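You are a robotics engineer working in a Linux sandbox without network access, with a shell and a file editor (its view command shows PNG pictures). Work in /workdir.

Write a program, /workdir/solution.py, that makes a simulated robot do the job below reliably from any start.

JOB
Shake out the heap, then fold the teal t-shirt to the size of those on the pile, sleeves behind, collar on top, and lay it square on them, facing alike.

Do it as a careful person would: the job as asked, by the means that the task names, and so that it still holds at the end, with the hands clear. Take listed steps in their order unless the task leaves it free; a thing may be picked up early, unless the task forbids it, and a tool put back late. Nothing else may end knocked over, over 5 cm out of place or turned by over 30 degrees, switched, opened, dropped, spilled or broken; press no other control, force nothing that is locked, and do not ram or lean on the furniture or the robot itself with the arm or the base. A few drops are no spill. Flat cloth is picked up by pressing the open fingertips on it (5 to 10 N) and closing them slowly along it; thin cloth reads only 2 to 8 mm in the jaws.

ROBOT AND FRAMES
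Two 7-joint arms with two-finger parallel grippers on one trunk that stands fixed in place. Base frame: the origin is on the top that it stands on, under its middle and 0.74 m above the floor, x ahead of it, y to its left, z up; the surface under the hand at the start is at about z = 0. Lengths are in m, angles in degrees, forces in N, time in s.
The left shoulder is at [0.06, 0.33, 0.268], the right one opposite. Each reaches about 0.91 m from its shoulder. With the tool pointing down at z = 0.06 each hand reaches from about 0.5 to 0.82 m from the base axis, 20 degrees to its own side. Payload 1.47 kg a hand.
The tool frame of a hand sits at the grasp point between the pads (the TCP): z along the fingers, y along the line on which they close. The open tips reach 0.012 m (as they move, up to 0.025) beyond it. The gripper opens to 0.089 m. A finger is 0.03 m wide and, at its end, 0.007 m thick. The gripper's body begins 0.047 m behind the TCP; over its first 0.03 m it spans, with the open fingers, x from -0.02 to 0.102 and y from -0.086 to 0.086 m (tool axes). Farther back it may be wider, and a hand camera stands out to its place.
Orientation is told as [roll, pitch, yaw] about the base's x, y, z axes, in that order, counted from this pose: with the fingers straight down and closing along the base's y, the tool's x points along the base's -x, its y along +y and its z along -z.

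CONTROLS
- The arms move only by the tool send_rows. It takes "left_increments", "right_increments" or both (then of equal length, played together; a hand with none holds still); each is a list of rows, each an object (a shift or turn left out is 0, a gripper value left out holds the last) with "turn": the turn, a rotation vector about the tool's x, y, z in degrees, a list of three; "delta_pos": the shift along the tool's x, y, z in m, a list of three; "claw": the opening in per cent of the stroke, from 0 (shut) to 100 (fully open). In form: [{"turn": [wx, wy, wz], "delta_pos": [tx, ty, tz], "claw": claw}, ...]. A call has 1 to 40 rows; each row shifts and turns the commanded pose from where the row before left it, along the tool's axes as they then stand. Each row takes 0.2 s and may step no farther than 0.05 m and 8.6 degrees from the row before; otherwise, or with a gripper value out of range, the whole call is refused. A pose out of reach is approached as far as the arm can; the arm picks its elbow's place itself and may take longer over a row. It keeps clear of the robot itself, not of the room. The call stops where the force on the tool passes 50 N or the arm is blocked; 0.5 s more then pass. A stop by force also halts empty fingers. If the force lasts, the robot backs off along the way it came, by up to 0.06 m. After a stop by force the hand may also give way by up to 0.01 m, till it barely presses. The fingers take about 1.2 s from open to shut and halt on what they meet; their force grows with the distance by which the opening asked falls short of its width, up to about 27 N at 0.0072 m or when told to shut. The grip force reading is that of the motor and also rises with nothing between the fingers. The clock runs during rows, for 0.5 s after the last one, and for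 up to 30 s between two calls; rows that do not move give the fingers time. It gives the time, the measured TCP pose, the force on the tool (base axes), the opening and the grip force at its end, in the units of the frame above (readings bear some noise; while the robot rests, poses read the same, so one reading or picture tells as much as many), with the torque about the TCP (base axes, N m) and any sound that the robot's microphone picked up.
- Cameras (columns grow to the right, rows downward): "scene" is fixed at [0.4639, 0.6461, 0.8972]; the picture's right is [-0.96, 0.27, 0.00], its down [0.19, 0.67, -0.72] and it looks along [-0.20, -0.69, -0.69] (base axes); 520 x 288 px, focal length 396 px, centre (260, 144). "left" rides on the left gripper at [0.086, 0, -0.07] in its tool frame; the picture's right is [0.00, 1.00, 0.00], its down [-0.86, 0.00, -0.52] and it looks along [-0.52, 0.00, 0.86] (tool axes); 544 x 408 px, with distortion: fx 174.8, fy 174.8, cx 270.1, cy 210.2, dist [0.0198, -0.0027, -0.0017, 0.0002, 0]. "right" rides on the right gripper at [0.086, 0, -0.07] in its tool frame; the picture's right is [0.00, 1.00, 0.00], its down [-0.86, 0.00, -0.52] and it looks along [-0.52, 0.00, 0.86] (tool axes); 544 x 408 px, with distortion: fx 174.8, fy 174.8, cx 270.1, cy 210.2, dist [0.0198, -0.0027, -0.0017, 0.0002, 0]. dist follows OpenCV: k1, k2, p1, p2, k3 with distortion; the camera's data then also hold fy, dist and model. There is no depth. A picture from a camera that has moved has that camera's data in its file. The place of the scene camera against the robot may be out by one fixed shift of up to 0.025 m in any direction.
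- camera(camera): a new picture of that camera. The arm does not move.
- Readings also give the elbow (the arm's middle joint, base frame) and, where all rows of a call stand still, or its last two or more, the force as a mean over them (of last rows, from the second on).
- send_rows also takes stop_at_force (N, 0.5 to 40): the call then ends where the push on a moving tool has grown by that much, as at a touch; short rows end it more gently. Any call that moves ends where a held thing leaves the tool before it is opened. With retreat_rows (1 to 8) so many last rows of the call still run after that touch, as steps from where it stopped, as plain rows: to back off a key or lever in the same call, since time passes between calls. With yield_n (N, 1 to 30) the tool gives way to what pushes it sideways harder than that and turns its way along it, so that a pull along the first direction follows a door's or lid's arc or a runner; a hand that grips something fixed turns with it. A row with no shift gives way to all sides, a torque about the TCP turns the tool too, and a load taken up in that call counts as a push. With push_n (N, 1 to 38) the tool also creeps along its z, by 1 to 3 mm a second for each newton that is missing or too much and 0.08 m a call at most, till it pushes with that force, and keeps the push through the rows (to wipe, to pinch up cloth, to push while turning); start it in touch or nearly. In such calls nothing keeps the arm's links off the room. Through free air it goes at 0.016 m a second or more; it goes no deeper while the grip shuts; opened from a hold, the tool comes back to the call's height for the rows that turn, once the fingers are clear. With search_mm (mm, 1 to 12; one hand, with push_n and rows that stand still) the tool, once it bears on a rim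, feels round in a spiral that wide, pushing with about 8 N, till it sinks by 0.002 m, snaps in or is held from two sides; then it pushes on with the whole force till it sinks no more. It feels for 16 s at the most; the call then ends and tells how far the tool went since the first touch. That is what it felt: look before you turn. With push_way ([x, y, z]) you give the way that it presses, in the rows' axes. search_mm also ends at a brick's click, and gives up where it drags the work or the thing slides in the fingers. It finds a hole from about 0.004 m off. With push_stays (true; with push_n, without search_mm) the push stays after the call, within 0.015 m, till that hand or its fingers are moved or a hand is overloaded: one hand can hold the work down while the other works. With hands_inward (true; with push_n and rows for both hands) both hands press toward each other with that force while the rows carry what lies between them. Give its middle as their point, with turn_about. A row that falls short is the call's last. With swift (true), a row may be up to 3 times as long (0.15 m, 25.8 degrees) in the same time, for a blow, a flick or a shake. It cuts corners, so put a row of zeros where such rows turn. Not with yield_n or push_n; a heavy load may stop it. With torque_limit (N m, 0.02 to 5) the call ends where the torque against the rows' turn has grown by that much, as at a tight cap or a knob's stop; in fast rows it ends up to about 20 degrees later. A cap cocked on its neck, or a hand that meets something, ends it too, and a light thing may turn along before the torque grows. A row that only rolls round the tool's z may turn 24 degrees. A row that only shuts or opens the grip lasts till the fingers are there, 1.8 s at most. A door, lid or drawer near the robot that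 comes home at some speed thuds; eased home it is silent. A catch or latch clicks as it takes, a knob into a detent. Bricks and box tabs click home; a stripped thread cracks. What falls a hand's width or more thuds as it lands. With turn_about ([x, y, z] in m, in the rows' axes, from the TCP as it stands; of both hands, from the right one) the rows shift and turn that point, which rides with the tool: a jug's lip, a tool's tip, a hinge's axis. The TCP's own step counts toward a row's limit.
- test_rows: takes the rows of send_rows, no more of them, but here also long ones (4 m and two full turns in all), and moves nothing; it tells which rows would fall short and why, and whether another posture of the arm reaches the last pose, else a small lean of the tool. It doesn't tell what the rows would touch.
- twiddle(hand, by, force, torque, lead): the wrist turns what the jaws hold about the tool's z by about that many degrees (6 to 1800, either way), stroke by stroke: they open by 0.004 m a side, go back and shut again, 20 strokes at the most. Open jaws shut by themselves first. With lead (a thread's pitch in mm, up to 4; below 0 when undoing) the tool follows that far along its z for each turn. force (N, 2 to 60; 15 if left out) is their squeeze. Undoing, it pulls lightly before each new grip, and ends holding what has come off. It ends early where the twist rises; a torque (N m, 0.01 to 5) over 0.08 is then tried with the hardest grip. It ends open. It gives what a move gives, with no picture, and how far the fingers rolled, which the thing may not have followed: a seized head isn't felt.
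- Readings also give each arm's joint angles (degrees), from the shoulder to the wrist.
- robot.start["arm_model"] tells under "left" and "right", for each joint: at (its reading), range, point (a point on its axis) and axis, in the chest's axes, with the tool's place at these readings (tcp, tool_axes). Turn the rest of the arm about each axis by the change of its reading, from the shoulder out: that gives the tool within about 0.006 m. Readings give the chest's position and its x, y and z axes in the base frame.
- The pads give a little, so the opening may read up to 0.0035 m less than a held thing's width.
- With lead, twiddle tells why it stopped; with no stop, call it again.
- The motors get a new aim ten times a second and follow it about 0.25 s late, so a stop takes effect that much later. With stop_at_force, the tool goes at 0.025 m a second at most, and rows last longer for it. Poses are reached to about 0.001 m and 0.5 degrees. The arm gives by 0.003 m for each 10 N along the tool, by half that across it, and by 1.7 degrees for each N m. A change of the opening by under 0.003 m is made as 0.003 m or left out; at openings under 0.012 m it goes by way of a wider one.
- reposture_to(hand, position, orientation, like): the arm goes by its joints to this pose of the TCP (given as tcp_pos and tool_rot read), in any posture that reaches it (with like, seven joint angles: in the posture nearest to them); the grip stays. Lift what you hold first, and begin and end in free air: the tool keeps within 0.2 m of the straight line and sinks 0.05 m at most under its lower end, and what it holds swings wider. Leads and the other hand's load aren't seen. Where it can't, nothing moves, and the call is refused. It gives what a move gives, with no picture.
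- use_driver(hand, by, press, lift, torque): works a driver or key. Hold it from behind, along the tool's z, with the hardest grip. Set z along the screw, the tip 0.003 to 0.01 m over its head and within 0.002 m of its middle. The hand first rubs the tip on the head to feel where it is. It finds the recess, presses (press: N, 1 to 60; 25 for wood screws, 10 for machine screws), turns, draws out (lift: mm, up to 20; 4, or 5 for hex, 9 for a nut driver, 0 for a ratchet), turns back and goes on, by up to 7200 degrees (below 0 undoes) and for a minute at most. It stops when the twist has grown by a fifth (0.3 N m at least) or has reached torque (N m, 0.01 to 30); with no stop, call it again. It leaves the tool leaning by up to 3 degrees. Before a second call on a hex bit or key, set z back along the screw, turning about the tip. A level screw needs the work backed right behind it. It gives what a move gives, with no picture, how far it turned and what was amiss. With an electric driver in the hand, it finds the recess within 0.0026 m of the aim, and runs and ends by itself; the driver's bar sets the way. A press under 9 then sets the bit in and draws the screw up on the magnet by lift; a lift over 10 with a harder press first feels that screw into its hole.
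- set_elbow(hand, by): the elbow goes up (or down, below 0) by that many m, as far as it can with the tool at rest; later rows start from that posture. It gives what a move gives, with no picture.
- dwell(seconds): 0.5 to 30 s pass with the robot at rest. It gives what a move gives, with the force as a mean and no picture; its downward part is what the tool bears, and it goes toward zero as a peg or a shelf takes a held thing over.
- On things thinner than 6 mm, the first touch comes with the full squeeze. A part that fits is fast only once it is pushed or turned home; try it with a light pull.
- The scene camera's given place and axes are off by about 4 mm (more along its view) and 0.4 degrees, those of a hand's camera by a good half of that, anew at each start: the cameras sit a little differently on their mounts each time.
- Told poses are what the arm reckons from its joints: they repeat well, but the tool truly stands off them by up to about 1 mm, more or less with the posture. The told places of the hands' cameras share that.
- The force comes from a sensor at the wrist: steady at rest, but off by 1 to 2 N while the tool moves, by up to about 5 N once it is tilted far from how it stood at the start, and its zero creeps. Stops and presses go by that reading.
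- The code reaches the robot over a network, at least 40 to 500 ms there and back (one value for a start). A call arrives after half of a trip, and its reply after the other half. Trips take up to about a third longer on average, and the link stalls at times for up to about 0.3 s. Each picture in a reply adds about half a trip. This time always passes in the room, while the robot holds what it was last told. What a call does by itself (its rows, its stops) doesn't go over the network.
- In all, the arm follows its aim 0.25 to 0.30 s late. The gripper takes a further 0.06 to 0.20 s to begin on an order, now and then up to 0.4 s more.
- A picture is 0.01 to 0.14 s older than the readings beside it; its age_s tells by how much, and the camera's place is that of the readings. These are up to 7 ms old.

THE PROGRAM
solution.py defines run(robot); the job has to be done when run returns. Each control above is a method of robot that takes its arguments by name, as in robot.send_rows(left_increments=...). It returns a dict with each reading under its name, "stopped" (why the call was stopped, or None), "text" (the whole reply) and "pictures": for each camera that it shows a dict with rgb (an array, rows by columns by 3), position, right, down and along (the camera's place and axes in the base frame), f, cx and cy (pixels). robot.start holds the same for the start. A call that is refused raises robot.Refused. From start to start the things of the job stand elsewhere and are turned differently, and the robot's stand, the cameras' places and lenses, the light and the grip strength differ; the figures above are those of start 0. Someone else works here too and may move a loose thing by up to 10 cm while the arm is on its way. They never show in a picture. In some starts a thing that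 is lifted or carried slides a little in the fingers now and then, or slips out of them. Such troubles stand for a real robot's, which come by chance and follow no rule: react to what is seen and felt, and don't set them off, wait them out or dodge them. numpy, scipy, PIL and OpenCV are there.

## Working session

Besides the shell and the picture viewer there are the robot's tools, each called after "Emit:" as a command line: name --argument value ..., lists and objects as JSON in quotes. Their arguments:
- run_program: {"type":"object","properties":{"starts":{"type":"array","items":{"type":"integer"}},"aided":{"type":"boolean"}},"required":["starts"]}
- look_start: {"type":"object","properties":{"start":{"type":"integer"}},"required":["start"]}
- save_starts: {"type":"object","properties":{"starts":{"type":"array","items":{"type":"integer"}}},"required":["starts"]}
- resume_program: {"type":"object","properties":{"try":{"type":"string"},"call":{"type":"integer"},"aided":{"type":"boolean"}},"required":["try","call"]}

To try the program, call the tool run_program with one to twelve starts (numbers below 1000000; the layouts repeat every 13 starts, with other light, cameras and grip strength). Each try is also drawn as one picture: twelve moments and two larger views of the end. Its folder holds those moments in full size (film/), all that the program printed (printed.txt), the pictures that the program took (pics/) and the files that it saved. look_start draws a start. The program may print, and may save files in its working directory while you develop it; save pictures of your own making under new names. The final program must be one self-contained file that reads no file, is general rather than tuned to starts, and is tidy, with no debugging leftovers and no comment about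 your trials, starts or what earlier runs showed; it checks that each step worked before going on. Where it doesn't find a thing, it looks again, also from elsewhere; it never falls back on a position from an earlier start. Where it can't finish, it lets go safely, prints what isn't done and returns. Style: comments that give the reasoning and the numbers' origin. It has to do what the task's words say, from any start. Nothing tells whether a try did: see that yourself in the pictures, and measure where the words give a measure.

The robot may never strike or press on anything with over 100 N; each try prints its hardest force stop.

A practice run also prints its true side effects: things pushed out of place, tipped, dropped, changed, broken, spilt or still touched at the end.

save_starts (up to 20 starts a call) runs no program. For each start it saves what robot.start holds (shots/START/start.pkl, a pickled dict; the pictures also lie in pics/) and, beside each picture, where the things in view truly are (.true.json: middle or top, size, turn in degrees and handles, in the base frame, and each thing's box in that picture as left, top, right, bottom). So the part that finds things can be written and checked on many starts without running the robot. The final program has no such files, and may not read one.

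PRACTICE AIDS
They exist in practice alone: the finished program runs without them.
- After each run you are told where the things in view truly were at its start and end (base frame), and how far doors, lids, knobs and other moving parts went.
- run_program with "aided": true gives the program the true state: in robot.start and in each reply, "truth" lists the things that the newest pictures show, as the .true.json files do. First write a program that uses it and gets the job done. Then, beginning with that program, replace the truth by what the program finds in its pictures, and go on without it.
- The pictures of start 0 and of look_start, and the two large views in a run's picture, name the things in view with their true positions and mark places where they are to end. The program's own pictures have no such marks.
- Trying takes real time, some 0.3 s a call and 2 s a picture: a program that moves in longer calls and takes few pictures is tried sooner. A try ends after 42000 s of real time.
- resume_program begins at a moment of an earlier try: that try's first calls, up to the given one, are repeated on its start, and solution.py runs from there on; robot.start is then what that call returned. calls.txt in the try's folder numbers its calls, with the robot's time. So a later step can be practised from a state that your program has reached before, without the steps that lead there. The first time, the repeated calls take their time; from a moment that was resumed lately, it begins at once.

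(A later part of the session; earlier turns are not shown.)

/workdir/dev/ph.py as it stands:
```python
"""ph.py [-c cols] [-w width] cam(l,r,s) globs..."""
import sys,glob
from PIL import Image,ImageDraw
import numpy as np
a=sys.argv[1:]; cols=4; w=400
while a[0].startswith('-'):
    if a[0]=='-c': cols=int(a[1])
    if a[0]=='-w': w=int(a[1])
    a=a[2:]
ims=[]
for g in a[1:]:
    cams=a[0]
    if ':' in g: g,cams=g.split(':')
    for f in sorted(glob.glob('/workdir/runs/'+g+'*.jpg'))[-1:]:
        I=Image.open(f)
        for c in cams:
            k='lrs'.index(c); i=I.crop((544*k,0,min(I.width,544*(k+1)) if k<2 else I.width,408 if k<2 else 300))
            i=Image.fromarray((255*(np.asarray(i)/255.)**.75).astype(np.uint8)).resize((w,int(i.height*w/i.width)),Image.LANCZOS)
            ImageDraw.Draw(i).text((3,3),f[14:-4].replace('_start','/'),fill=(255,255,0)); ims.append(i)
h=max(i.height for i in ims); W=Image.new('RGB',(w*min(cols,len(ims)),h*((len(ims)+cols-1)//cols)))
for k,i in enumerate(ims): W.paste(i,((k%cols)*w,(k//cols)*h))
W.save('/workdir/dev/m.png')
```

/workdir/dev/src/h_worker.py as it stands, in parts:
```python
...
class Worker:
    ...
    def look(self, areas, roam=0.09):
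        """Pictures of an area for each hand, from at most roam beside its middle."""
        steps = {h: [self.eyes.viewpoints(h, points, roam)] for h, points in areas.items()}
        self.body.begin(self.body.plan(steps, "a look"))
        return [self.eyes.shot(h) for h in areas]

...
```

View /workdir/dev/m1.png

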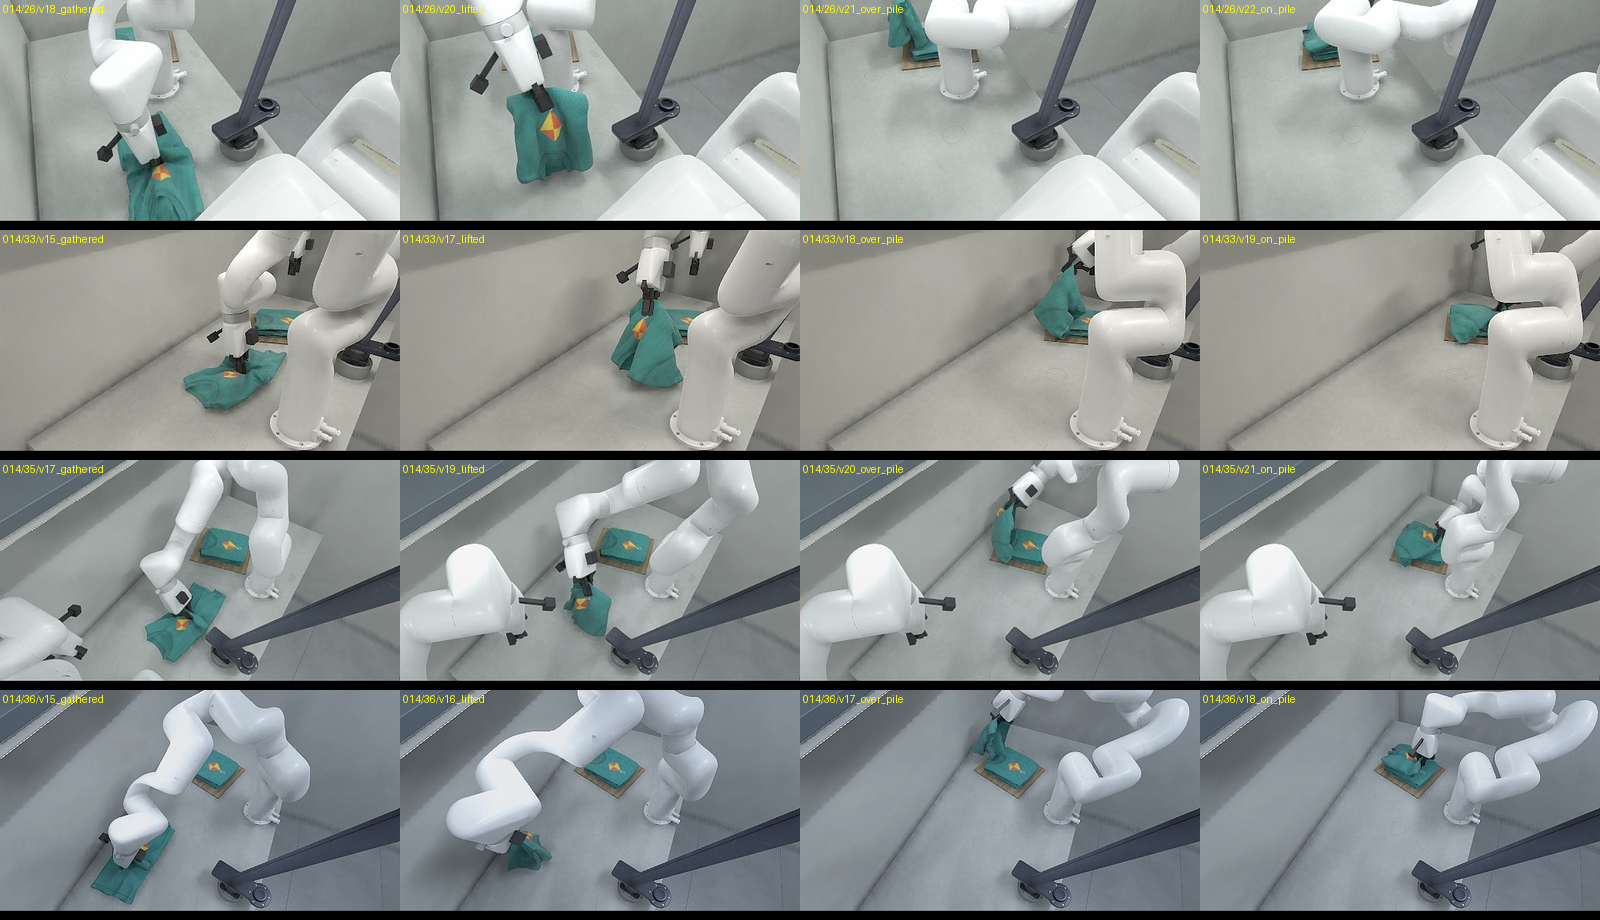

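View /workdir/dev/m2.png

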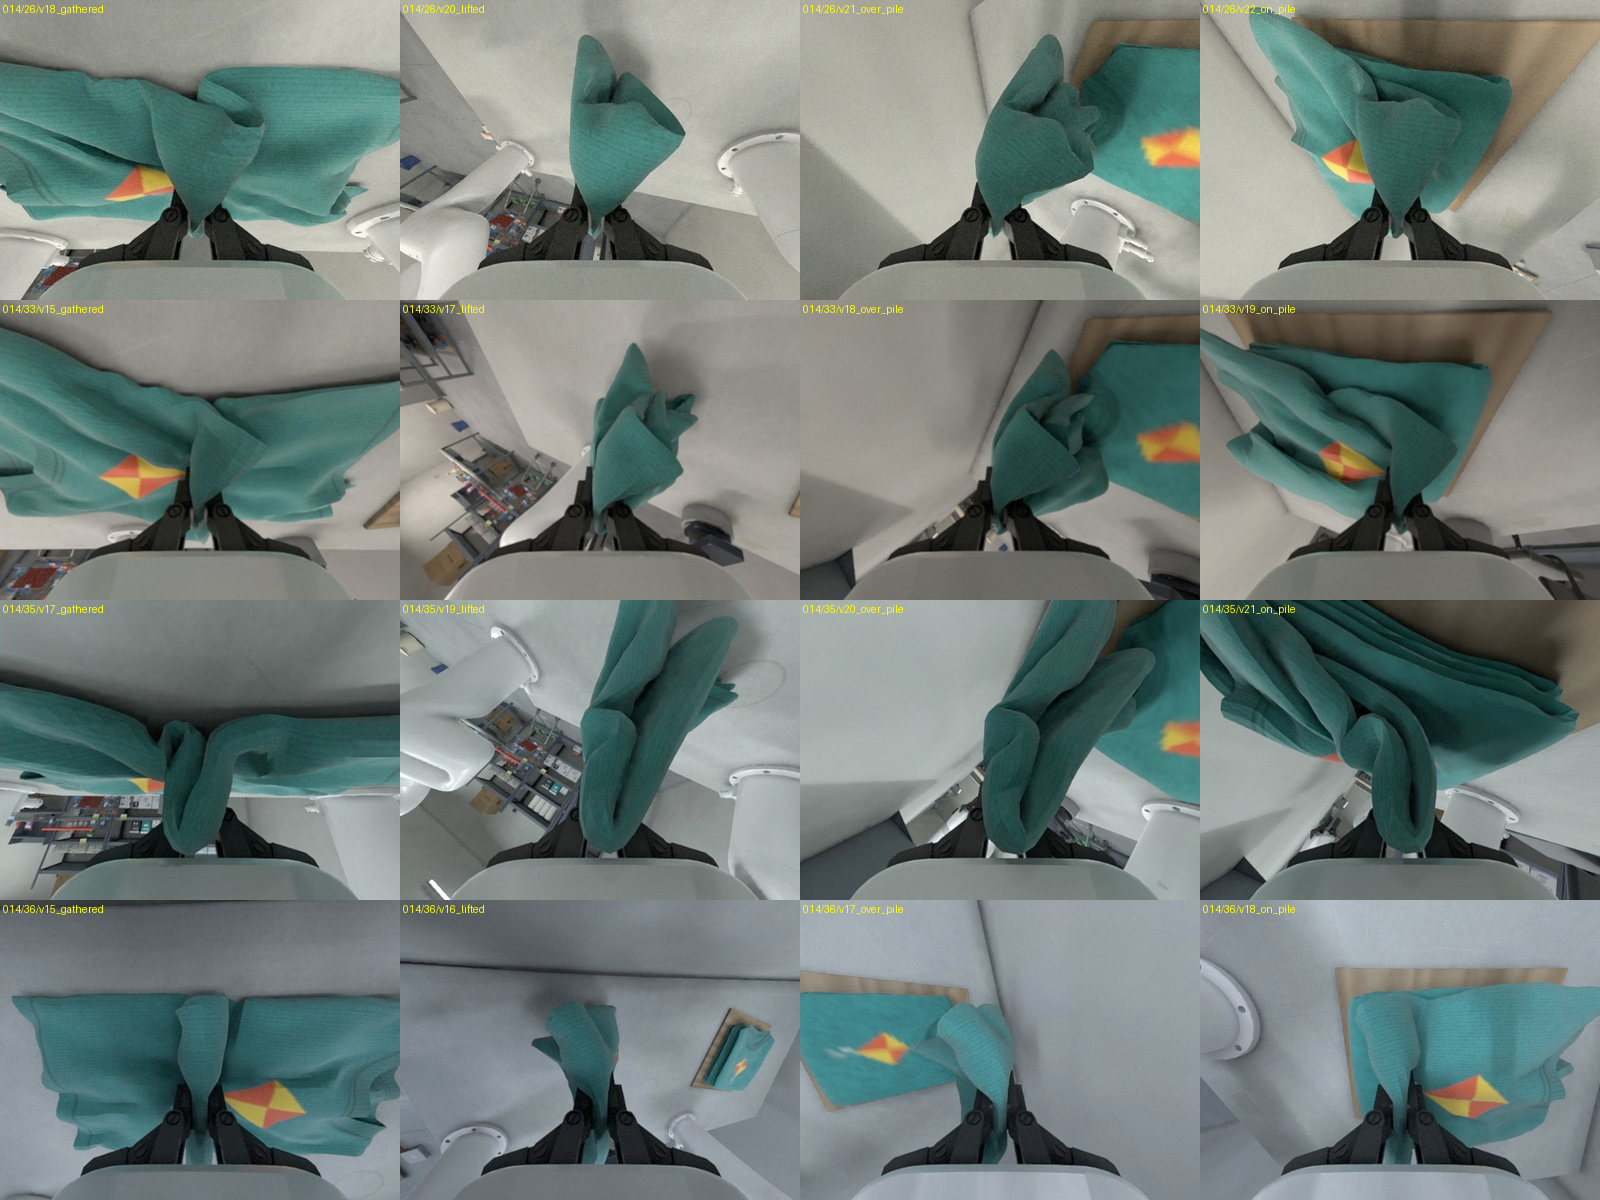

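```bash
cd /workdir
cd sim; wc -l *.py; cat cloth.py hands.py ops.py
```

```text
   12 c1.py
   13 c10.py
    6 c2.py
   14 c3.py
    9 c4.py
    8 c5.py
   10 c6.py
   16 c7.py
   10 c8.py
   16 c9.py
  212 cloth.py
   85 hands.py
  138 jit.py
   92 ops.py
   12 tj.py
  653 total
"""own two-layer t-shirt model. x = run, y = -depth (wall at y=0), z up."""
import os; os.environ['OMP_NUM_THREADS']=os.environ['OPENBLAS_NUM_THREADS']='1'
from jit import *
import cv2; cv2.setNumThreads(0)
from scipy.spatial import Delaunay
from scipy.spatial.transform import Rotation as Rot
SP=float(os.environ.get('SP',.015))
GRID=int(os.environ.get('GRID',1))
HALF=np.array([(0,.012),(.033,.009),(.052,0),(.066,.013),(.136,.042),(.247,.106),(.203,.188),(.163,.180),(.154,.26),(.150,.42),(0,.42)]); SEAM=[0,0,1,1,1,0,1,1,1,0]
def mesh():
    B=[];S=[]
    for k in range(len(SEAM)):
        n=max(1,round(np.linalg.norm(HALF[k+1]-HALF[k])/SP))
        for i in range(n): B.append(HALF[k]+(HALF[k+1]-HALF[k])*i/n); S.append(SEAM[k] or (i==0 and k>0 and SEAM[k-1]))
    B=np.array(B+[HALF[-1]]+[b*[-1,1] for b in B[:0:-1]]); S=np.array(S+[0]+S[:0:-1],bool); poly=(B*1000).astype(np.float32)
    ins=lambda P,m:np.array([cv2.pointPolygonTest(poly,(float(p[0]*1000),float(p[1]*1000)),True)>m*1000 for p in P])
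    G=np.array([((i+j%2/2)*SP,j*SP*.866) for i in range(-60,60) for j in range(-60,60)]); a=np.radians(15); G=G@[[np.cos(a),np.sin(a)],[-np.sin(a),np.cos(a)]]
    if GRID: G=np.array([(i*SP,.42-j*SP) for i in range(-60,60) for j in range(60)]); G=G+np.outer(np.round(G/SP).sum(1)%2,[1e-5,0])*np.cos(G[:,:1]*9e3+G[:,1:]*777)
    U=np.vstack([B,G[ins(G,.5*SP)]])
    for it in range(6):
        T=Delaunay(U).simplices; T=T[ins(U[T].mean(1),.001)]
        if it==5 or GRID: break
        s=np.zeros_like(U); c=np.zeros(len(U)); np.add.at(s,T,U[T].mean(1)[:,None]); np.add.at(c,T,1); U[len(B):]=(s/c[:,None])[len(B):]
    seam=np.zeros(len(U),bool); seam[:len(B)]=S; m=np.where(seam,np.arange(len(U)),len(U)+np.cumsum(~seam)-1)
    return np.vstack([U,U[~seam]]),np.vstack([T,m[T]]),np.r_[np.where(seam,0,1),-np.ones((~seam).sum())]
UV,TRI,PANEL=mesh(); NV=len(UV); NT=len(TRI)
def _edges():
    E={};H=[]
    for t,tr in enumerate(TRI):
        for k in range(3):
            a,b,c=tr[k],tr[(k+1)%3],tr[(k+2)%3]; key=(min(a,b),max(a,b))
            if key in E and (E[key][0]<NT//2)==(t<NT//2): H.append((c,E[key][1],a,b,t,E[key][0]))
            E[key]=(t,c)
    return np.random.RandomState(0).permutation(np.array(list(E))),np.array(H)
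_E,_H=_edges(); NE=len(_E); NH=len(_H)
def put(a,dt=np.float32): a=np.asarray(a); r=arr(a.shape,dt); r[:]=a; return r
I=np.int32
T=put(TRI,I); E=put(_E,I); H=put(_H,I); L=put(np.linalg.norm(UV[_E[:,0]]-UV[_E[:,1]],axis=1))
_cr=lambda a,b:a[...,0]*b[...,1]-a[...,1]*b[...,0]
_e=UV[_H[:,3]]-UV[_H[:,2]]; _l=np.linalg.norm(_e,axis=1); _p=UV[_H[:,:2]]-UV[_H[:,2]][:,None]; _h=np.abs(_cr(_p,_e[:,None]))/_l[:,None]
HG=put(np.c_[1/np.maximum(_h,.45*SP),(_p*_e[:,None]).sum(2)/_l[:,None]**2]); HK=put(np.minimum(2*_l/_h.sum(1),2))
AREA=np.abs(_cr(UV[TRI[:,1]]-UV[TRI[:,0]],UV[TRI[:,2]]-UV[TRI[:,0]])).sum()/2
X,D,F,X0=(arr((NV,4)) for _ in range(4)); TD=arr((NT,4,4))
NS=3; DT=.001/NS; KSE=arr(NE); KCE=arr(NE)
GRAV=(0.,0.,-9.81*DT*DT,0.); EX=(1.,0.,0.,0.); EY=(0.,1.,0.,0.); EZ=(0.,0.,1.,0.); EW=(0.,0.,0.,1.); XY=(1.,1.,0.,0.); XZ=(1.,0.,1.,0.)
KS,KC,KB,TH,MU,MUT,AIR,AIR2,DAMP,MOVED=(arr(4) for _ in range(10))
NC,NK,NA,NB,STEPS,TICK=(arr(1,I) for _ in range(6)); TICK[0]=5
MC=200000; CV=arr(MC,I); CT=arr(NT+1,I); SIDE=arr(NV*NT,I); K=arr((MC,5),I); KD=arr((MC,2,4))
HEAD=arr(32*32*32,I); NEXT=arr(NV,I); CELL=arr(NV,I); SKIN=.003; IC=1/.02
AI=arr((999,3),I); AD=arr((999,4,4)); BOX=arr((12,7,4))
UVV=put(np.c_[UV,PANEL,0*PANEL]); UVT=put(np.c_[UV[TRI].mean(1),np.where(np.arange(NT)<NT//2,-1,1),np.zeros(NT)]); PAN=put(-PANEL,I); NEAR=(1.6*SP)**2; VN=arr((NV,4))
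@jit
def tris():
    for t in range(NT):
        a=X[T[t,0]]; u=X[T[t,1]]-a; v=X[T[t,2]]-a; n=cross(u,v); r=1./sqrt(dot(n,n)+1e-16); n=n*r
        TD[t,0]=a; TD[t,1]=n; TD[t,2]=cross(v,n)*r; TD[t,3]=cross(n,u)*r
@jit
def broad():
    for i in range(NV): HEAD[CELL[i]]=0
    for i in range(NV):
        X0[i]=X[i]; p=(X[i]+4.)*IC; h=(int(p.x)&31)*1024+(int(p.y)&31)*32+(int(p.z)&31); CELL[i]=h; NEXT[i]=HEAD[h]; HEAD[h]=i+1
    k=0; r=TH+SKIN
    for t in range(NT):
        ia=T[t,0]; ib=T[t,1]; ic=T[t,2]; a=X[ia]; n=TD[t,1]; gu=TD[t,2]; gv=TD[t,3]; gw=gu+gv
        lu=-r*sqrt(dot(gu,gu)); lv=-r*sqrt(dot(gv,gv)); lw=1.+r*sqrt(dot(gw,gw))
        lo=(min(min(a,X[ib]),X[ic])-r+4.)*IC; hi=(max(max(a,X[ib]),X[ic])+r+4.)*IC
        for cx in range(int(lo.x),int(hi.x)+1):
            for cy in range(int(lo.y),int(hi.y)+1):
                for cz in range(int(lo.z),int(hi.z)+1):
                    j=HEAD[(cx&31)*1024+(cy&31)*32+(cz&31)]
                    while j>0:
                        i=j-1; j=NEXT[i]; p=X[i]-a; u=dot(p,gu); v=dot(p,gv)
                        if min(min(u-lu,v-lv),min(lw-u-v,r-abs(dot(p,n))))>0. and i!=ia and i!=ib and i!=ic and k<MC:
                            CV[k]=i; k+=1
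        CT[t+1]=k
    NC=k
@jit
def narrow():
    for i in range(NV): VN[i]=0.
    for t in range(NT):
        n=TD[t,1]; VN[T[t,0]]+=n; VN[T[t,1]]+=n; VN[T[t,2]]+=n
    k=0; TICK+=1; tick=TICK; r=TH+.0008
    for t in range(NT):
        a=TD[t,0]; n=TD[t,1]; gu=TD[t,2]; gv=TD[t,3]
        for c in range(CT[t],CT[t+1]):
            i=CV[c]; p=X[i]-a; d=dot(p,n); u=dot(p,gu); v=dot(p,gv); w=1.-u-v; m=min(min(u,v),w)
            if min(m+.12,r-abs(d))<0.: continue
            s=SIDE[t*NV+i]
            if m<-.04 or (s!=tick-1 and s!=1-tick): s=int(d*1e7)
            q=UVV[i]-UVT[t]
            if dot(q*XY,q)<.0036:
                if abs(q.z)>.5 or dot(VN[i],n)<0.: continue
                if dot(q,q)<NEAR: s=PAN[i]
            q=n; SIDE[t*NV+i]=tick
            if s<0:
                q=-n; SIDE[t*NV+i]=-tick
            K[k,0]=i; K[k,1]=T[t,0]; K[k,2]=T[t,1]; K[k,3]=T[t,2]
            KD[k,0]=q+EW*(TH+min(0.,(m+.02)*.04)); KD[k,1]=EX*w+EY*u+EZ*v+EW/(1.+w*w+u*u+v*v); k+=1
    NK=k
XYZ=(1.,1.,1.,0.)
@jit
def forces():
    far=0.; p0=X[0]-X0[0]; lo=p0; hi=p0
    for i in range(NV):
        F[i]=GRAV-D[i]*DAMP; p=X[i]-X0[i]; lo=min(lo,p); hi=max(hi,p)
    MOVED=hi-lo
    for t in range(NT):
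        ia=T[t,0]; ib=T[t,1]; ic=T[t,2]; n=TD[t,1]; s=dot(D[ia]+D[ib]+D[ic],n); f=n*s*(AIR+AIR2*abs(s))
        F[ia]-=f; F[ib]-=f; F[ic]-=f
    for h in range(NH):
        a=H[h,0]; b=H[h,1]; c=H[h,2]; d=H[h,3]; n1=TD[H[h,4],1]; n2=TD[H[h,5],1]; g=HG[h]
        p=n1-n2; s=dot(p,p); th=sqrt(s)*(1.+.035*s*s); sg=dot(cross(n1,n2),X[d]-X[c]); th=max(min(sg*1e4,th),-th)
        u1=n1*g.x; u2=n2*g.y; u4=-u1*g.z-u2*g.w; dc=D[c]
        k=HK[h]*KB*(th-3.*dot(u1*(D[a]-dc)+u2*(D[b]-dc)+u4*(D[d]-dc),XYZ))
        F[a]+=u1*k; F[b]+=u2*k; F[d]+=u4*k; F[c]-=(u1+u2+u4)*k
@jit
def sub():
    for i in range(NV): D[i]+=F[i]
    ks=KS; kc=KC
    for j in range(NE):
        a=E[j,0]; b=E[j,1]; da=D[a]; db=D[b]; e=X[b]-X[a]+(db-da); s=1.-L[j]/sqrt(dot(e,e)+1e-12); e=e*max(s*KSE[j],s*KCE[j])+(db-da)*.005
        D[a]=da+e; D[b]=db-e
    for j in range(NA):
        a=AI[j,0]; b=AI[j,1]; c=AI[j,2]; w=AD[j,0]; p=AD[j,1]+AD[j,2]; AD[j,1]=p
        e=(p-(X[a]+D[a])*w.x-(X[b]+D[b])*w.y-(X[c]+D[c])*w.z)*w.w; e=e*min(1.,.001/sqrt(dot(e,e)+1e-20)); AD[j,3]+=e
        D[a]+=e*w.x; D[b]+=e*w.y; D[c]+=e*w.z
    for j in range(NK):
        i=K[j,0]; a=K[j,1]; b=K[j,2]; c=K[j,3]; q=KD[j,0]; n=q*XYZ; w=KD[j,1]; wx=w.x; wy=w.y; wz=w.z; p=X[a]
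        e=D[i]-D[a]*wx-D[b]*wy-D[c]*wz; vn=dot(e,n)
        s=q.w-dot(X[i]-p-(X[b]-p)*wy-(X[c]-p)*wz,n); s=min(s,s*.02); g=s; s=s-vn
        if max(s,g)>0.:
            e=e-n*vn; e=(n*max(s,s*.1)-e*min(1.,MU*max(s,0.)/sqrt(dot(e,e)+1e-24)))*w.w
            D[i]+=e; D[a]-=e*wx; D[b]-=e*wy; D[c]-=e*wz
    for j in range(NB):
        o=BOX[j,0]; ax=BOX[j,1]; ay=BOX[j,2]; az=BOX[j,3]; half=BOX[j,4]; w=BOX[j,6]
        for i in range(NV):
            p=X[i]-o; q=EX*dot(p,ax)+EY*dot(p,ay)+EZ*dot(p,az); q=q-max(min(q,half),-half); s=dot(q,q)
            if s<w.y:
                s=sqrt(s+1e-14); n=(ax*q.x+ay*q.y+az*q.z)/s; e=D[i]-BOX[j,5]; vn=dot(e,n); s=w.x-s; s=min(s,s*.2)-vn
                if s>0.:
                    e=e-n*vn; D[i]+=n*s-e*min(1.,w.z*s/sqrt(dot(e,e)+1e-24))
    for i in range(NV):
        da=D[i]; p=X[i]+da; s=.001-p.z
        if s>0.:
            e=da*XY; da=da+EZ*s-e*min(1.,MUT*s/sqrt(dot(e,e)+1e-24))
        if p.y>0.: da=da-EY*p.y
        D[i]=da; X[i]+=da
FRESH=arr(1,I)
@jit
def advance():
    for s in range(STEPS):
        tris(); forces()
        if (s&1)==0:
            m=MOVED
            if max(max(m.x,m.y),m.z)>.004 or FRESH>0:
                broad(); FRESH=0
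            narrow()
        for j in range(NS): sub()
PAR=dict(shear=.1,c=.016,k=200,comp=.3,th=.0016,mu=.5,mut=.5,air=.5,air2=3,damp=.3,rho=.2,mup=.7)
def params(**kw):
    PAR.update(kw); p=PAR; m=p['rho']*AREA/NV; g=lambda k:(lambda a:a/(1+2*a))(k*DT*DT/m)
    e=np.abs(UV[_E[:,0]]-UV[_E[:,1]]); k=p['k']*np.where(e.min(1)>.55*e.max(1),p['shear'] if GRID else 1,1); KSE[:]=g(k); KCE[:]=g(np.minimum(k,p['k']*p['comp'])); KB[:]=p['rho']*9.81*p['c']**3*DT*DT/m; TH[:]=p['th']; MU[:]=p['mu']; MUT[:]=p['mut']
    AIR[:]=p['air']*DT/18; AIR2[:]=p['air2']/54; DAMP[:]=p['damp']*DT
params()
# ---- z-buffer
PX=arr((NV,4)); CO=arr((NT*3,4)); ZB=arr(1000*1000); ID=arr(1000*1000,I); IM=arr((1000*1000,4)); WW=arr(1,I); LIM=arr(4)
@jit
def raster():
    for t in range(NT):
        a=PX[T[t,0]]; b=PX[T[t,1]]; c=PX[T[t,2]]; lo=max(min(min(a,b),c),0.); hi=min(max(max(a,b),c)+1.,LIM); b=b-a; c=c-a; r=1./(b.x*c.y-b.y*c.x+1e-9)
        for y in range(int(lo.y),int(hi.y)):
            for x in range(int(lo.x),int(hi.x)):
                px=x-a.x; py=y-a.y; u=(px*c.y-py*c.x)*r; v=(py*b.x-px*b.y)*r; z=a.z+u*b.z+v*c.z; k=y*WW+x
                if min(min(u,v),1.-u-v)>=-1e-4 and z>ZB[k]:
                    ZB[k]=z; ID[k]=t; IM[k]=CO[t*3]*(1.-u-v)+CO[t*3+1]*u+CO[t*3+2]*v
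def zbuf(centre,size,px=.002,az=0,el=90):
    """-> height, triangle, (u,v,light)"""
    R=(Rot.from_euler('x',el-90,degrees=True)*Rot.from_euler('z',-az,degrees=True)).as_matrix(); w,h=int(size[0]/px),int(size[1]/px)
    P=(X[:,:3]-np.r_[centre,0][:3])@R.T; PX[:,:3]=P*[1/px,-1/px,1]+[w/2,h/2,0]; WW[0]=w; LIM[:2]=w,h; ZB[:w*h]=-9; ID[:w*h]=-1
    fn=np.cross(P[TRI[:,1]]-P[TRI[:,0]],P[TRI[:,2]]-P[TRI[:,0]]); k=TRI+NV*(np.arange(NT)>=NT//2)[:,None]; vn=np.zeros((2*NV,3)); np.add.at(vn,k,fn[:,None]); vn=vn[k].reshape(-1,3)
    CO[:,:2]=UV[TRI].reshape(-1,2); CO[:,2]=np.abs(vn@[.4,.4,.82])/(np.linalg.norm(vn,axis=1)+1e-12); raster()
    return ZB[:w*h].reshape(h,w).copy(),ID[:w*h].reshape(h,w).copy(),IM[:w*h].reshape(h,w,4).copy(),R
def picture(centre=None,size=(.54,.44),px=.002,az=0,el=90,text='',rect=None):
    if centre is None: centre=(X[:,:3].min(0)+X[:,:3].max(0))/2
    z,t,m,R=zbuf(centre,size,px,az,el); u,v=np.abs(m[...,0]),m[...,1]; fr=t<NT//2
    col=np.where(fr[...,None],[60.,200,185],[70,165,215]); col[u>.145+.1*v]=[120,200,110]; r=np.hypot(u,v); col[(r>.048)&(r<.06)|(v>.408)]*=.7
    col[fr&(u/.027+np.abs(v-.13)/.033<1)]=[255,170,40]
    zz=np.where(t<0,z[t>=0].min() if (t>=0).any() else 0,z); ao=np.clip(1-45*(cv2.GaussianBlur(zz,(0,0),.005/px)-zz),.55,1.1)
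    im=np.where((t<0)[...,None],225,col*(.25+.85*m[...,2:3]))*ao[...,None]; im=np.clip(im,0,255).astype(np.uint8)
    if rect is not None: cv2.polylines(im,[np.int32((((rect-np.r_[centre,0][:3])@R.T)[:,:2]*[1/px,-1/px]+np.array(z.shape[::-1])/2))],True,(255,0,0))
    for k,s in enumerate(str(text).split('\n')): cv2.putText(im,s,(2,10+11*k),0,.35,(160,0,0),1)
    im[-1]=im[:,-1]=0; return im
def sheet(ims,cols=6,name='/workdir/dev/m.png'):
    h=max(i.shape[0] for i in ims); w=max(i.shape[1] for i in ims); W=np.zeros((h*-(-len(ims)//cols),w*min(cols,len(ims)),3),np.uint8)
    for k,i in enumerate(ims): W[k//cols*h:,k%cols*w:][:i.shape[0],:i.shape[1]]=i
    cv2.imwrite(name,W[...,::-1])
NX=arr(1,I); HIT=arr((9999,2),I)
@jit
def _cuts():
    NX=0
    for t in range(NT):
        o=TD[t,0]; n=TD[t,1]
        for j in range(NE):
            a=X[E[j,0]]-o
            if dot(a,a)<.002:
                b=X[E[j,1]]-o; da=dot(a,n); db=dot(b,n)
                if da*db<-1e-9:
                    p=a+(b-a)*da/(da-db); u=dot(p,TD[t,2]); v=dot(p,TD[t,3])
                    if min(min(u,v),1.-u-v)>.001 and NX<9999:
                        HIT[NX,0]=t; HIT[NX,1]=j; NX+=1
def cuts():
    tris(); _cuts(); h=HIT[:NX[0]]; d=np.linalg.norm(UV[TRI[h[:,0]]].mean(1)-UV[_E[h[:,1]]].mean(1),axis=1); return np.histogram(d,[0,.015,.03,.06,1])[0].tolist()
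from cloth import *
import time,multiprocessing as mp
def dirv(a): return np.array([np.cos(np.radians(a)),np.sin(np.radians(a))])
def axes(p):
    """pose = x,y,z of the tips, heading of the closing line, lean vector (where the fingers point)"""
    return (Rot.from_rotvec([p[5],-p[4],0],degrees=True)*Rot.from_euler('z',p[3],degrees=True)).as_matrix()
def layers(xy):
    """cloth under a point, top first: (z, triangle, weights)"""
    P=X[:,:3][TRI]; b,c,p=P[:,1,:2]-P[:,0,:2],P[:,2,:2]-P[:,0,:2],np.asarray(xy)[:2]-P[:,0,:2]; cr=lambda a,b:a[:,0]*b[:,1]-a[:,1]*b[:,0]
    d=cr(b,c)+1e-14; u,v=cr(p,c)/d,cr(b,p)/d; W=np.c_[1-u-v,u,v]
    return sorted([(P[t,:,2]@W[t],t,W[t]) for t in np.flatnonzero(W.min(1)>0)],key=lambda h:-h[0])
class S: hands={}; fixed=[]; clock=0; force={}
def reset(x=None,face=1,at=(.4,-.25),turn=0):
    """turn: heading of collar->hem"""
    if x is None:
        d=dirv(turn); x=np.c_[np.add(at,np.outer(UV[:,1]-.21,d)+np.outer(UV[:,0]*face,[-d[1],d[0]])),.001+(1+face*PANEL)*PAR['th']/2]
    X[:,:3]=x[:,:3]; D[:]=0; S.hands={}; S.fixed=[]; FRESH[0]=1; TICK[0]+=3
def state(): return X[:,:3].copy()
def where(u,v,panel=1):
    k=np.argsort(np.linalg.norm(UV-[u,v],axis=1)+(PANEL==-panel))[:5]; A=np.c_[UV[k]-[u,v],np.ones(5)]
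    return np.linalg.lstsq(A,X[k,:3],rcond=None)[0][2]
def box(c,R,half,r,mu,vel=(0,0,0)): return np.array([[*c,0],[*R[:,0],0],[*R[:,1],0],[*R[:,2],0],[*np.maximum(np.subtract(half,r),0),0],[*vel,0],[r,(r+.002)**2,mu,0]])
def pile(at,turn,top=.05):
    R=axes([0,0,0,turn,0,0]); S.fixed=[box([*at,0],R,[.1145,.0945,top+.001],.014,PAR['mup'])]
    return np.array([np.r_[at,top]+R@[a*.1145,b*.0945,0] for a,b in((-1,-1),(-1,1),(1,1),(1,-1))])
def tick(dt=.02):
    n=0; steps=round(dt/.001); B=list(S.fixed)
    for h in S.hands.values():
        h['mid']=h['mid']+(h['aim']-h['mid'])*min(1,dt/.07); h['pose']=h['pose']+(h['mid']-h['pose'])*min(1,dt/.07)
        R=axes(h['pose']); P=h['pose'][:3]+h['loc']@R.T; k=slice(n,n+len(P)); n+=len(P); h['k']=k
        AI[k]=TRI[h['tri']]; AD[k,0,:3]=h['w']; AD[k,0,3]=.5; AD[k,1,:3]=h['at']; AD[k,2,:3]=(P-h['at'])/(NS*steps); AD[k,3]=0; h['at']=P
        if h.get('solid'):
            C=[h['pose'][:3]+R@[s*(h['gap']/2+.0055),0,.035] for s in(-1,1)]; C0=h.get('C',C); h['C']=C
            B+=[box(c0,R,[.006,.015,.036],.006,h['solid'],(c-c0)/(NS*steps)) for c,c0 in zip(C,C0)]
    NA[0]=n; NB[0]=len(B); STEPS[0]=steps
    if B: BOX[:len(B)]=B
    advance(); S.clock+=dt
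    for h in S.hands.values(): h['F']=-AD[h['k'],3,:3].sum(0)/(NS*steps)*PAR['rho']*AREA/NV/DT**2
def wait(t):
    for _ in range(round(t/.02)): tick()
def pinch(**hs):
    """name=(xy, heading of closing line, opening=.034, most layers=9, floor=0, slide=0)"""
    th=PAR['th']; new=[]
    for name,a in hs.items():
        xy,yaw,op,most,floor,slide,slant=(*a,*(0,0,.034,9,0,0,0)[len(a):]); p=np.r_[xy[:2],floor+.001,yaw,0,0]; R=axes(p); rows=[]; half=op/2+.002
        for s in np.r_[np.arange(half,.007,-.011),-np.arange(half,.007,-.011)]:
            for y in np.array((-.012,0,.012))[:1+2*(half-abs(s)>=.02*slant)]+slant*(half-abs(s)-.015):
                Ls=layers(p[:3]+R@[s,y,0]); n=min(most,len(Ls))
                rows+=[(s,y,z-p[2],n-1-k,len(Ls)-n,t,*w) for k,(z,t,w) in enumerate(Ls[:n])]
        r=np.array(rows).reshape(-1,9); base=(r[:,4].max() if len(r) else 0)*th
        h=S.hands[name]=dict(pose=p,mid=p,aim=p,loc=r[:,:3].copy(),tri=r[:,5].astype(int),w=r[:,6:],at=p[:3]+r[:,:3]@R.T,r=r,half=half,base=base,gap=(r[:,3].max()+1)*2*th if len(r) else 0); new.append((h,p,slide*half*np.r_[R[:,0],0,0,0]))
    for f in np.linspace(0,1,7)[1:]:
        for h,_,_ in new: h['loc']=h['r'][:,:3]*(1-f)+tent(h,0)*f
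        tick()
    for f in np.linspace(0,1,21)[1:]:
        for h,p,sl in new: h['loc']=tent(h,f); h['pose']=h['mid']=h['aim']=p+sl*(1-np.cos(f*np.pi/2))
        tick()
    wait(.06)
def tent(h,f):
    s,y,_,k=h['r'].T[:4]; c,n=np.cos(f*np.pi/2),np.sin(f*np.pi/2); th=PAR['th']
    return np.c_[s*c+np.sign(s)*(k+1.3)*th*n,y,(h['half']-abs(s))*n+k*th*c+h['base']]
def move(speed=.2,stop=None,**ways):
    """name=[poses]; short poses keep the rest; headings are given as turns since the pinch"""
    for k in range(len(next(iter(ways.values())))):
        A={n:S.hands[n]['aim'] for n in ways}; B={}
        for n,w in ways.items():
            h=S.hands[n]; h.setdefault('yaw0',h['aim'][3]); B[n]=np.r_[w[k],A[n][len(w[k]):]]
            if len(w[k])>3: B[n][3]+=h['yaw0']
        t=max(max(np.linalg.norm((B[n]-A[n])[:3])/speed,np.linalg.norm((B[n]-A[n])[3:])/60) for n in ways)
        for f in np.linspace(0,1,max(1,round(t/.02))+1)[1:]:
            for n in ways: S.hands[n]['aim']=A[n]+f*(B[n]-A[n])
            tick()
            if stop and max(np.linalg.norm(S.hands[n]['F'][:2]) for n in ways)>stop:
                for n in ways: S.hands[n]['aim']=S.hands[n]['mid']
                return
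def release(*names,rest=.5):
    wait(.24)
    for n in names or list(S.hands): del S.hands[n]
    wait(rest)
def pos(n): return S.hands[n]['aim'][:3].copy()
def _call(a): return _f(*a) if isinstance(a,tuple) else _f(a)
def pmap(f,args):
    global _f; _f=f; t=time.time()
    with mp.get_context('fork').Pool(2) as p: r=p.map(_call,list(args),1)
    print('took %.0f s'%(time.time()-t)); return r
from hands import *
def ens(seed):
    r=np.random.RandomState(seed); lu=lambda a,b:np.exp(r.uniform(np.log(a),np.log(b)))
    params(c=r.uniform(.013,.018),comp=lu(.01,.05) if GRID else lu(.008,.025),shear=lu(.015,.1),mu=r.uniform(.3,.7),mut=r.uniform(.35,.7),mup=r.uniform(.4,.8),k=280); return r
def ptxt(): return 'c%.0f k%.3f s%.2f u%.2f t%.2f'%(PAR['c']*1e4,PAR['comp'],PAR['shear'],PAR['mu'],PAR['mut'])
def bend(P,p,n,r):
    """valley fold: what lies beyond p along n goes over an axis at height r"""
    n=np.r_[n,0]/np.linalg.norm(n); s=(P-np.r_[p,0])@n+np.pi*r*.4; a=np.clip(s/(.8*r),0,np.pi); rest=np.maximum(s-.8*np.pi*r,0); q=r-P[:,2]; k=s>0
    Q=P+np.outer(q*np.sin(a)-rest-s,n); Q[:,2]=r-q*np.cos(a); return np.where(k[:,None],Q,P)
def ideal(W=.18,taper=.005,fold=None,up=True,at=(.4,-.25),off=0):
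    """collar at x=at[0]-.21, hem toward +x"""
    reset(face=-1,at=(0,0)); P=state().astype(float)
    P=bend(P,(-.16,W/2+.003+off),(taper,.36),.005); P=bend(P,(-.16,-W/2-.003+off),(taper,-.36),.0075)
    if fold: P=bend(P,(fold-.21,0),(1,0),.0155)
    if up: P=P*[1,-1,-1]; P[:,2]+=.001-P[:,2].min()
    reset(P+np.r_[at,0]); wait(.6)
def clamp(name,xy,yaw,depth=.04):
    """flat fingers pointing along yaw with their tips at xy; pose: heading=yaw, lean 0"""
    p=np.r_[xy[:2],.001,yaw,0,0]; R=axes(p); r=[]
    for s in np.arange(0,depth,.011):
        for y in(-.012,0,.012): Ls=layers(p[:3]+R@[-s,y,0]); r+=[(-s,y,z-p[2],(len(Ls)/2-k)*PAR['th']+.012,t,*w) for k,(z,t,w) in enumerate(Ls)]
    r=np.array(r); h=S.hands[name]=dict(pose=p,mid=p,aim=p,loc=r[:,:3].copy(),tri=r[:,4].astype(int),w=r[:,5:],at=p[:3]+r[:,:3]@R.T)
    for f in np.linspace(0,1,10): h['loc'][:,2]=r[:,2]*(1-f)+f*r[:,3]; tick()
def carry(toward,hang,lift_pitch=0,end_pitch=0,peel=1,o=None,tag=''):
    """the held packet reaches hang toward heading toward; lifts, lays on a pile centred afterwards"""
    p=pos('R'); d=dirv(toward); q=p[:2]+d*hang*peel
    move(.14,R=[(*(.4*p[:2]+.6*q),hang*.6,0,*(-d*lift_pitch/2)),(*q,hang+.09,0,*(-d*lift_pitch))]); wait(.6); S.fixed=[box([*q,0],np.eye(3),[1,1,.051],.014,PAR['mup'])]
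    if o is not None: o.append(picture(size=(.32,.32),px=.0024,el=0,az=toward+90,text=tag))
    move(.1,R=[(*q,hang+.06),(*(q-d*hang/2),hang/2+.07,0,*(-d*(lift_pitch+end_pitch)/2)),(*(q-d*hang),.07,0,*(-d*end_pitch))]); release()
    at=(X[:,:2].min(0)+X[:,:2].max(0))/2; d=judge(at,0)
    if o is not None: o.append(picture(at,(.32,.32),px=.0024,az=90,rect=pile(at,0),text=jtxt(d)))
    return d
def hoist(depth,z,widest=.37,mid=.42,shake=1,slack=.015):
    l,r=pos('L'),pos('R'); w=np.linalg.norm(l-r); tl,tr=np.array([mid-w/2,-depth,z]),np.array([mid+w/2,-depth,z]); turn=-np.degrees(np.arctan2(*(r-l)[1::-1]))
    move(.3,L=[(*(.6*l+.4*tl)[:2],.2,.4*turn),(*tl,turn)],R=[(*(.6*r+.4*tr)[:2],.2,.4*turn),(*tr,turn)])
    move(.04,2.5,L=[(mid-widest/2,)],R=[(mid+widest/2,)]); w=pos('R')[0]-pos('L')[0]-slack; move(.05,L=[(mid-w/2,)],R=[(mid+w/2,)])
    if shake: both(.3,*[(depth-.06,z-.01),(depth,z)]*2)
def both(sp,*P,R=None):
    f=lambda n,P:[(pos(n)[0],-p[0],p[1])+((S.hands[n]['aim'][3]-S.hands[n].get('yaw0',S.hands[n]['aim'][3]),0,p[2]) if len(p)>2 else ()) for p in P]
    move(sp,L=f('L',P),R=f('R',R or P))
def near_side(): return 1 if where(.1,.2)[1]<where(-.1,.2)[1] else -1
def head(u,v): d=where(u+.02*0,v)-where(u-np.sign(u)*.05,v); return np.degrees(np.arctan2(d[1],d[0]))
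def flip():
    s=near_side(); pinch(L=(where(s*.125,.06),head(s*.125,.06)),R=(where(s*.132,.40),head(s*.132,.4)))
    hoist(.42,.395); both(.03,(.42,.372)); wait(.5); both(.18,(.35,.31),(.16,.11),(.06,.012)); release()
def doubleback(W=.173,extra=.012,taper=.013):
    s=near_side(); x=W/2+.006; pinch(L=(where(s*x,.048),head(s*x,.06)),R=(where(s*(x-taper),.40),head(s*x,.4)))
    hang=.235+x; h=W+extra; st=.11+hang-h; hoist(st,hang+.035,.38); both(.03,(st,hang+.012)); wait(.5)
    way=lambda g:[(st-.065,hang-.05),(.11+(h-g)/2,g),(.11+(h+g)/2-.06,.045),(.11+(h+g)/2+.005,.015,35)]
    both(.12,*way(h),R=way(h-2*taper)); release()
def strip():
    P=state(); a,b=P[:,0].min(),P[:,0].max(); E=np.array([np.percentile(P[np.abs(P[:,0]-x)<.01,1],(0,100)) for x in a+(b-a)*np.linspace(.12,.92,30)])
    return a,b,np.median(E[:15,1]-E[:15,0]),E.mean(),where(0,.02)[1]-E[:15].mean()
def judge(at,turn):
    """turn: heading collar->fold"""
    z,t,m,R=zbuf(at,(.5,.5),.002,az=turn); k=t>=0; y,x=(np.argwhere(k).T-125)*.002
    (cx,cy),(a,b),ang=cv2.minAreaRect(np.c_[x,y].astype(np.float32)); ang%=180
    if 45<ang<135: a,b=b,a
    ang=(ang+45)%90-45; u,v=np.abs(m[...,0]),m[...,1]; fr=k&(t<NT//2); r=np.hypot(u,v); col=fr&(r<.06)
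    d=dict(w=b,l=a,fill=k.sum()*4e-6/(a*b),edge=np.abs(np.abs([x.min(),x.max(),y.min(),y.max()])-[.1145,.1145,.0945,.0945]).max(),ang=ang,top=z.max(),
      col=col.sum()*4e-6/.0047,off=(np.argwhere(col)[:,0].mean()-125)*.002-cy if col.any() else 1,slv=(k&(u>.145+.1*v)).sum()*.04,
      face=min((fr&(u<.07)&(v>.03)&(v<.2)).sum()*4e-6/(.14*.17),1),cx=cx,cy=cy)
    d['ok']=abs(b-.189)<.025 and abs(a-.229)<.025 and d['edge']<.025 and d['col']>.75 and abs(d['off'])<.02 and d['slv']<15 and d['face']>.88 and d['fill']>.83
    return d
def jtxt(d): return '%s %.0fx%.0f f%.2f e%.0f h%.0f\nc%.2f o%.0f s%.0f F%.2f'%('OK' if d['ok'] else '--',d['w']*1e3,d['l']*1e3,d['fill'],d['edge']*1e3,d['top']*1e3,d['col'],d['off']*1e3,d['slv'],d['face'])
def summary(name,ds): print(name,'ok %d/%d'%(sum(d['ok'] for d in ds),len(ds)),' '.join('%s %.0f±%.0f'%(k,np.mean([d[k] for d in ds])*s,np.std([d[k] for d in ds])*s) for k,s in dict(w=1e3,l=1e3,fill=100,edge=1e3,top=1e3,col=100,off=1e3,slv=1,face=100,cx=1e3,cy=1e3).items()))
def ridge(op=.04,most=9,fold=.227,pitch=0,o=None,err=0):
    a,b,w,y,_=strip(); pinch(R=((a+fold,y+err),0,op,most)); hang=fold-op/2; p=pos('R')
    move(.14,R=[(*p[:2],hang+.085)]); wait(.6); at=p[:2]+[hang-(hang-.028)/2,0]; rect=pile(at,0)
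    if o is not None: o.append(picture(size=(.32,.32),el=0,az=-90))
    move(.1,R=[(*p[:2],hang+.06),(p[0]+hang/2,p[1],hang/2+.07,0,pitch/2,0),(p[0]+hang,p[1],.08,0,pitch,0)]); release()
    d=judge(at,0)
    if o is not None: o.append(picture(at,(.32,.32),az=90,rect=rect,text=jtxt(d)))
    return d
def crease(s,x,xh,r,op=.034):
    n=lambda:r.normal(0,.003,3); pinch(L=(where(s*x,.048)+n(),90,op),R=(where(s*xh,.40)+n(),90,op))
def first(s,W,taper,r,start,end,o=None):
    """full lift, laid without turning over, from depth start to end"""
    x=W/2+.006; crease(s,x,x-taper,r); hang=.235+x; g=np.sign(end-start); hoist(start,hang+.035,.38,shake=0); both(.05,(start,hang+.012)); wait(.5)
    both(.16,(start+g*.07,hang-.05),(end-g*.15,.15),(end-g*.065,.06),(end,.015,g*35)); release()
def second(s,W,taper,r,h=.16,back=.15,drag=0,pitch=35):
    x=W/2+.006; crease(s,x,x-taper,r); l,q=pos('L'),pos('R'); g=np.sign(l[1]-where(0,.05)[1])
    way=lambda p,e:[(p[0]+e,p[1]-g*b,z,0,0,-g*a) for b,z,a in((.35*back,.65*h,0),(back,h,0),(.065-drag,.06,0),(-.012-drag,.015,pitch))]
    move(.14,L=way(l,-.002),R=way(q,.002)); release()
def stxt(): return 'w%.3f c%.3f h%.3f'%(strip()[2],strip()[4],X[:,2].max())
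def second1(s,W,taper,r,h=.15,back=.12,drag=.005,pitch=35):
    x=W/2+.006; n=lambda:r.normal(0,.003,3); g=np.sign(where(s*x,.048)[1]-where(0,.05)[1])
    pinch(L=(where(s*x,.048)+n(),90,.034,9,0,-g),R=(where(s*(x-taper),.40)+n(),90,.034,9,0,-g)); l,q=pos('L'),pos('R')
    way=lambda p,e:[(p[0]+e,p[1]-g*b,z,0,0,-g*a) for b,z,a in((.35*back,.65*h,0),(back,h,0),(.06-drag,.06,0),(-drag,.015,pitch))]
    move(.14,L=way(l,-.003),R=way(q,.003)); release()
def half(s):
    P=state(); c=where(0,.1); g=np.sign(where(s*.05,.1)[1]-c[1]); return [round(1e3*((P[np.abs(P[:,0]-where(0,v)[0])<.012,1]-where(0,v)[1])*g).max()) for v in(.06,.2,.4)]
```

```bash
cd /workdir/sim; cat c10.py; echo ------; cat c9.py | head -60; ls -t | head -20
```

```text
from ops import *
import pickle
ST=pickle.load(open('strips2.pkl','rb'))
def run(seed,op,lp,mp_,ep,slant,fold=.23):
    r=ens(seed); reset(ST[seed]); wait(.1)
    a,b,w,y,_=strip(); pinch(R=((a+fold,y+r.normal(0,.003)),0,op,9,0,0,slant)); hang=fold+.002-op/2; p=pos('R')
    move(.14,R=[(*p[:2],hang+.09,0,0,0),(*p[:2],hang+.09,0,lp,0)]); wait(.6); S.fixed=[box([*p[:2],0],np.eye(3),[1,1,.051],.014,PAR['mup'])]
    move(.1,R=[(*p[:2],hang+.06),(p[0]+hang/2,p[1],hang/2+.07,0,mp_,0),(p[0]+hang,p[1],.07,0,ep,0)]); release()
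    at=(X[:,:2].min(0)+X[:,:2].max(0))/2; d=judge(at,0); d['cx']=at[0]-p[0]-hang; d['cy']=at[1]-p[1]
    return picture(at,(.32,.32),px=.0024,az=90,rect=pile(at,0),text=jtxt(d)),d
C=[(.12,-45,-45,-45,.45),(.12,-45,-45,-45,.72),(.12,-30,-15,0,0),(.12,-30,-30,-15,.2)]
R=pmap(run,[(s,*c) for c in C for s in range(12)]); sheet([r[0] for r in R],12,'/workdir/dev/m2.png')
for i,c in enumerate(C): summary(c,[r[1] for r in R[12*i:12*i+12]])
------
from ops import *
import pickle
def mk(seed):
    r=ens(seed); reset(face=1,at=(.42,-.26)); wait(.1); s=near_side()
    first(s,.178,.006,r,.04,.04+.327); second1(-s,.178,.006,r,h=.16,back=.13); return state()
ST=pmap(mk,range(12)); pickle.dump(ST,open('strips3.pkl','wb'))
def run(seed,op,lp,ep,side,fold,early):
    r=ens(seed); reset(ST[seed]); wait(.1)
    a,b,w,y,_=strip(); pinch(R=((a+fold,y+r.normal(0,.003)),0,op)); hang=fold+.002-op/2; p=pos('R')
    move(.14,R=[(*p[:2],hang*.6,0,lp*early,side/2),(*p[:2],hang+.09,0,lp*(early>0),side),(*p[:2],hang+.09,0,lp,side)]); wait(.6); S.fixed=[box([*p[:2],0],np.eye(3),[1,1,.051],.014,PAR['mup'])]
    move(.1,R=[(*p[:2],hang+.06),(p[0]+hang/2,p[1],hang/2+.07,0,(lp+ep)/2,side),(p[0]+hang,p[1],.07,0,ep,side)]); release()
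    at=(X[:,:2].min(0)+X[:,:2].max(0))/2; d=judge(at,0); d['cx']=at[0]-p[0]-hang; d['cy']=at[1]-p[1]
    return picture(at,(.32,.32),px=.0024,az=90,rect=pile(at,0),text=jtxt(d)),d
C=[(.105,-45,-45,0,.225,.5),(.105,-45,-15,0,.225,.5),(.105,-40,-40,15,.225,.5),(.105,-45,-45,0,.225,0),(.085,-45,-45,0,.215,.5),(.105,-45,-45,0,.225,1)]
R=pmap(run,[(s,*c) for c in C for s in range(12)]); sheet([r[0] for r in R],12,'/workdir/dev/m2.png')
for i,c in enumerate(C): summary(c,[r[1] for r in R[12*i:12*i+12]])
c10.py
hands.py
strips3.pkl
c9.py
c8.py
strips2.pkl
c7.py
ops.py
c6.py
strips.pkl
cloth.py
c5.py
c4.py
c3.py
c2.py
c1.py
tj.py
jit.py
```

```bash
cd /workdir/dev; A=""; for s in 26 28 29 30 32; do for t in hump gath lifted over; do A="$A 014_start$s/v*$t"; done; done; set -f; python3 ph.py -c 4 -w 400 r $A; cp m.png m1.png; A=""; for t in hump gath lifted over; do A="$A 014_start33/v*$t:l"; done; for s in 34 36; do for t in hump gath lifted over; do A="$A 014_start$s/v*$t"; done; done; python3 ph.py -c 4 -w 400 r $A 014_start31/v*gath 014_start31/v*lifted 014_start31/v*over 014_start35/v*hump 014_start37/v13 014_start37/v24 014_start37/v25;  cp m.png m2.png; set +f; python3 big.py -c 4 -p .001 -s "(.30,.40)" -z .01 $(ls ../runs/014_*/v*_hang.png)
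```

```text
(no output)
```

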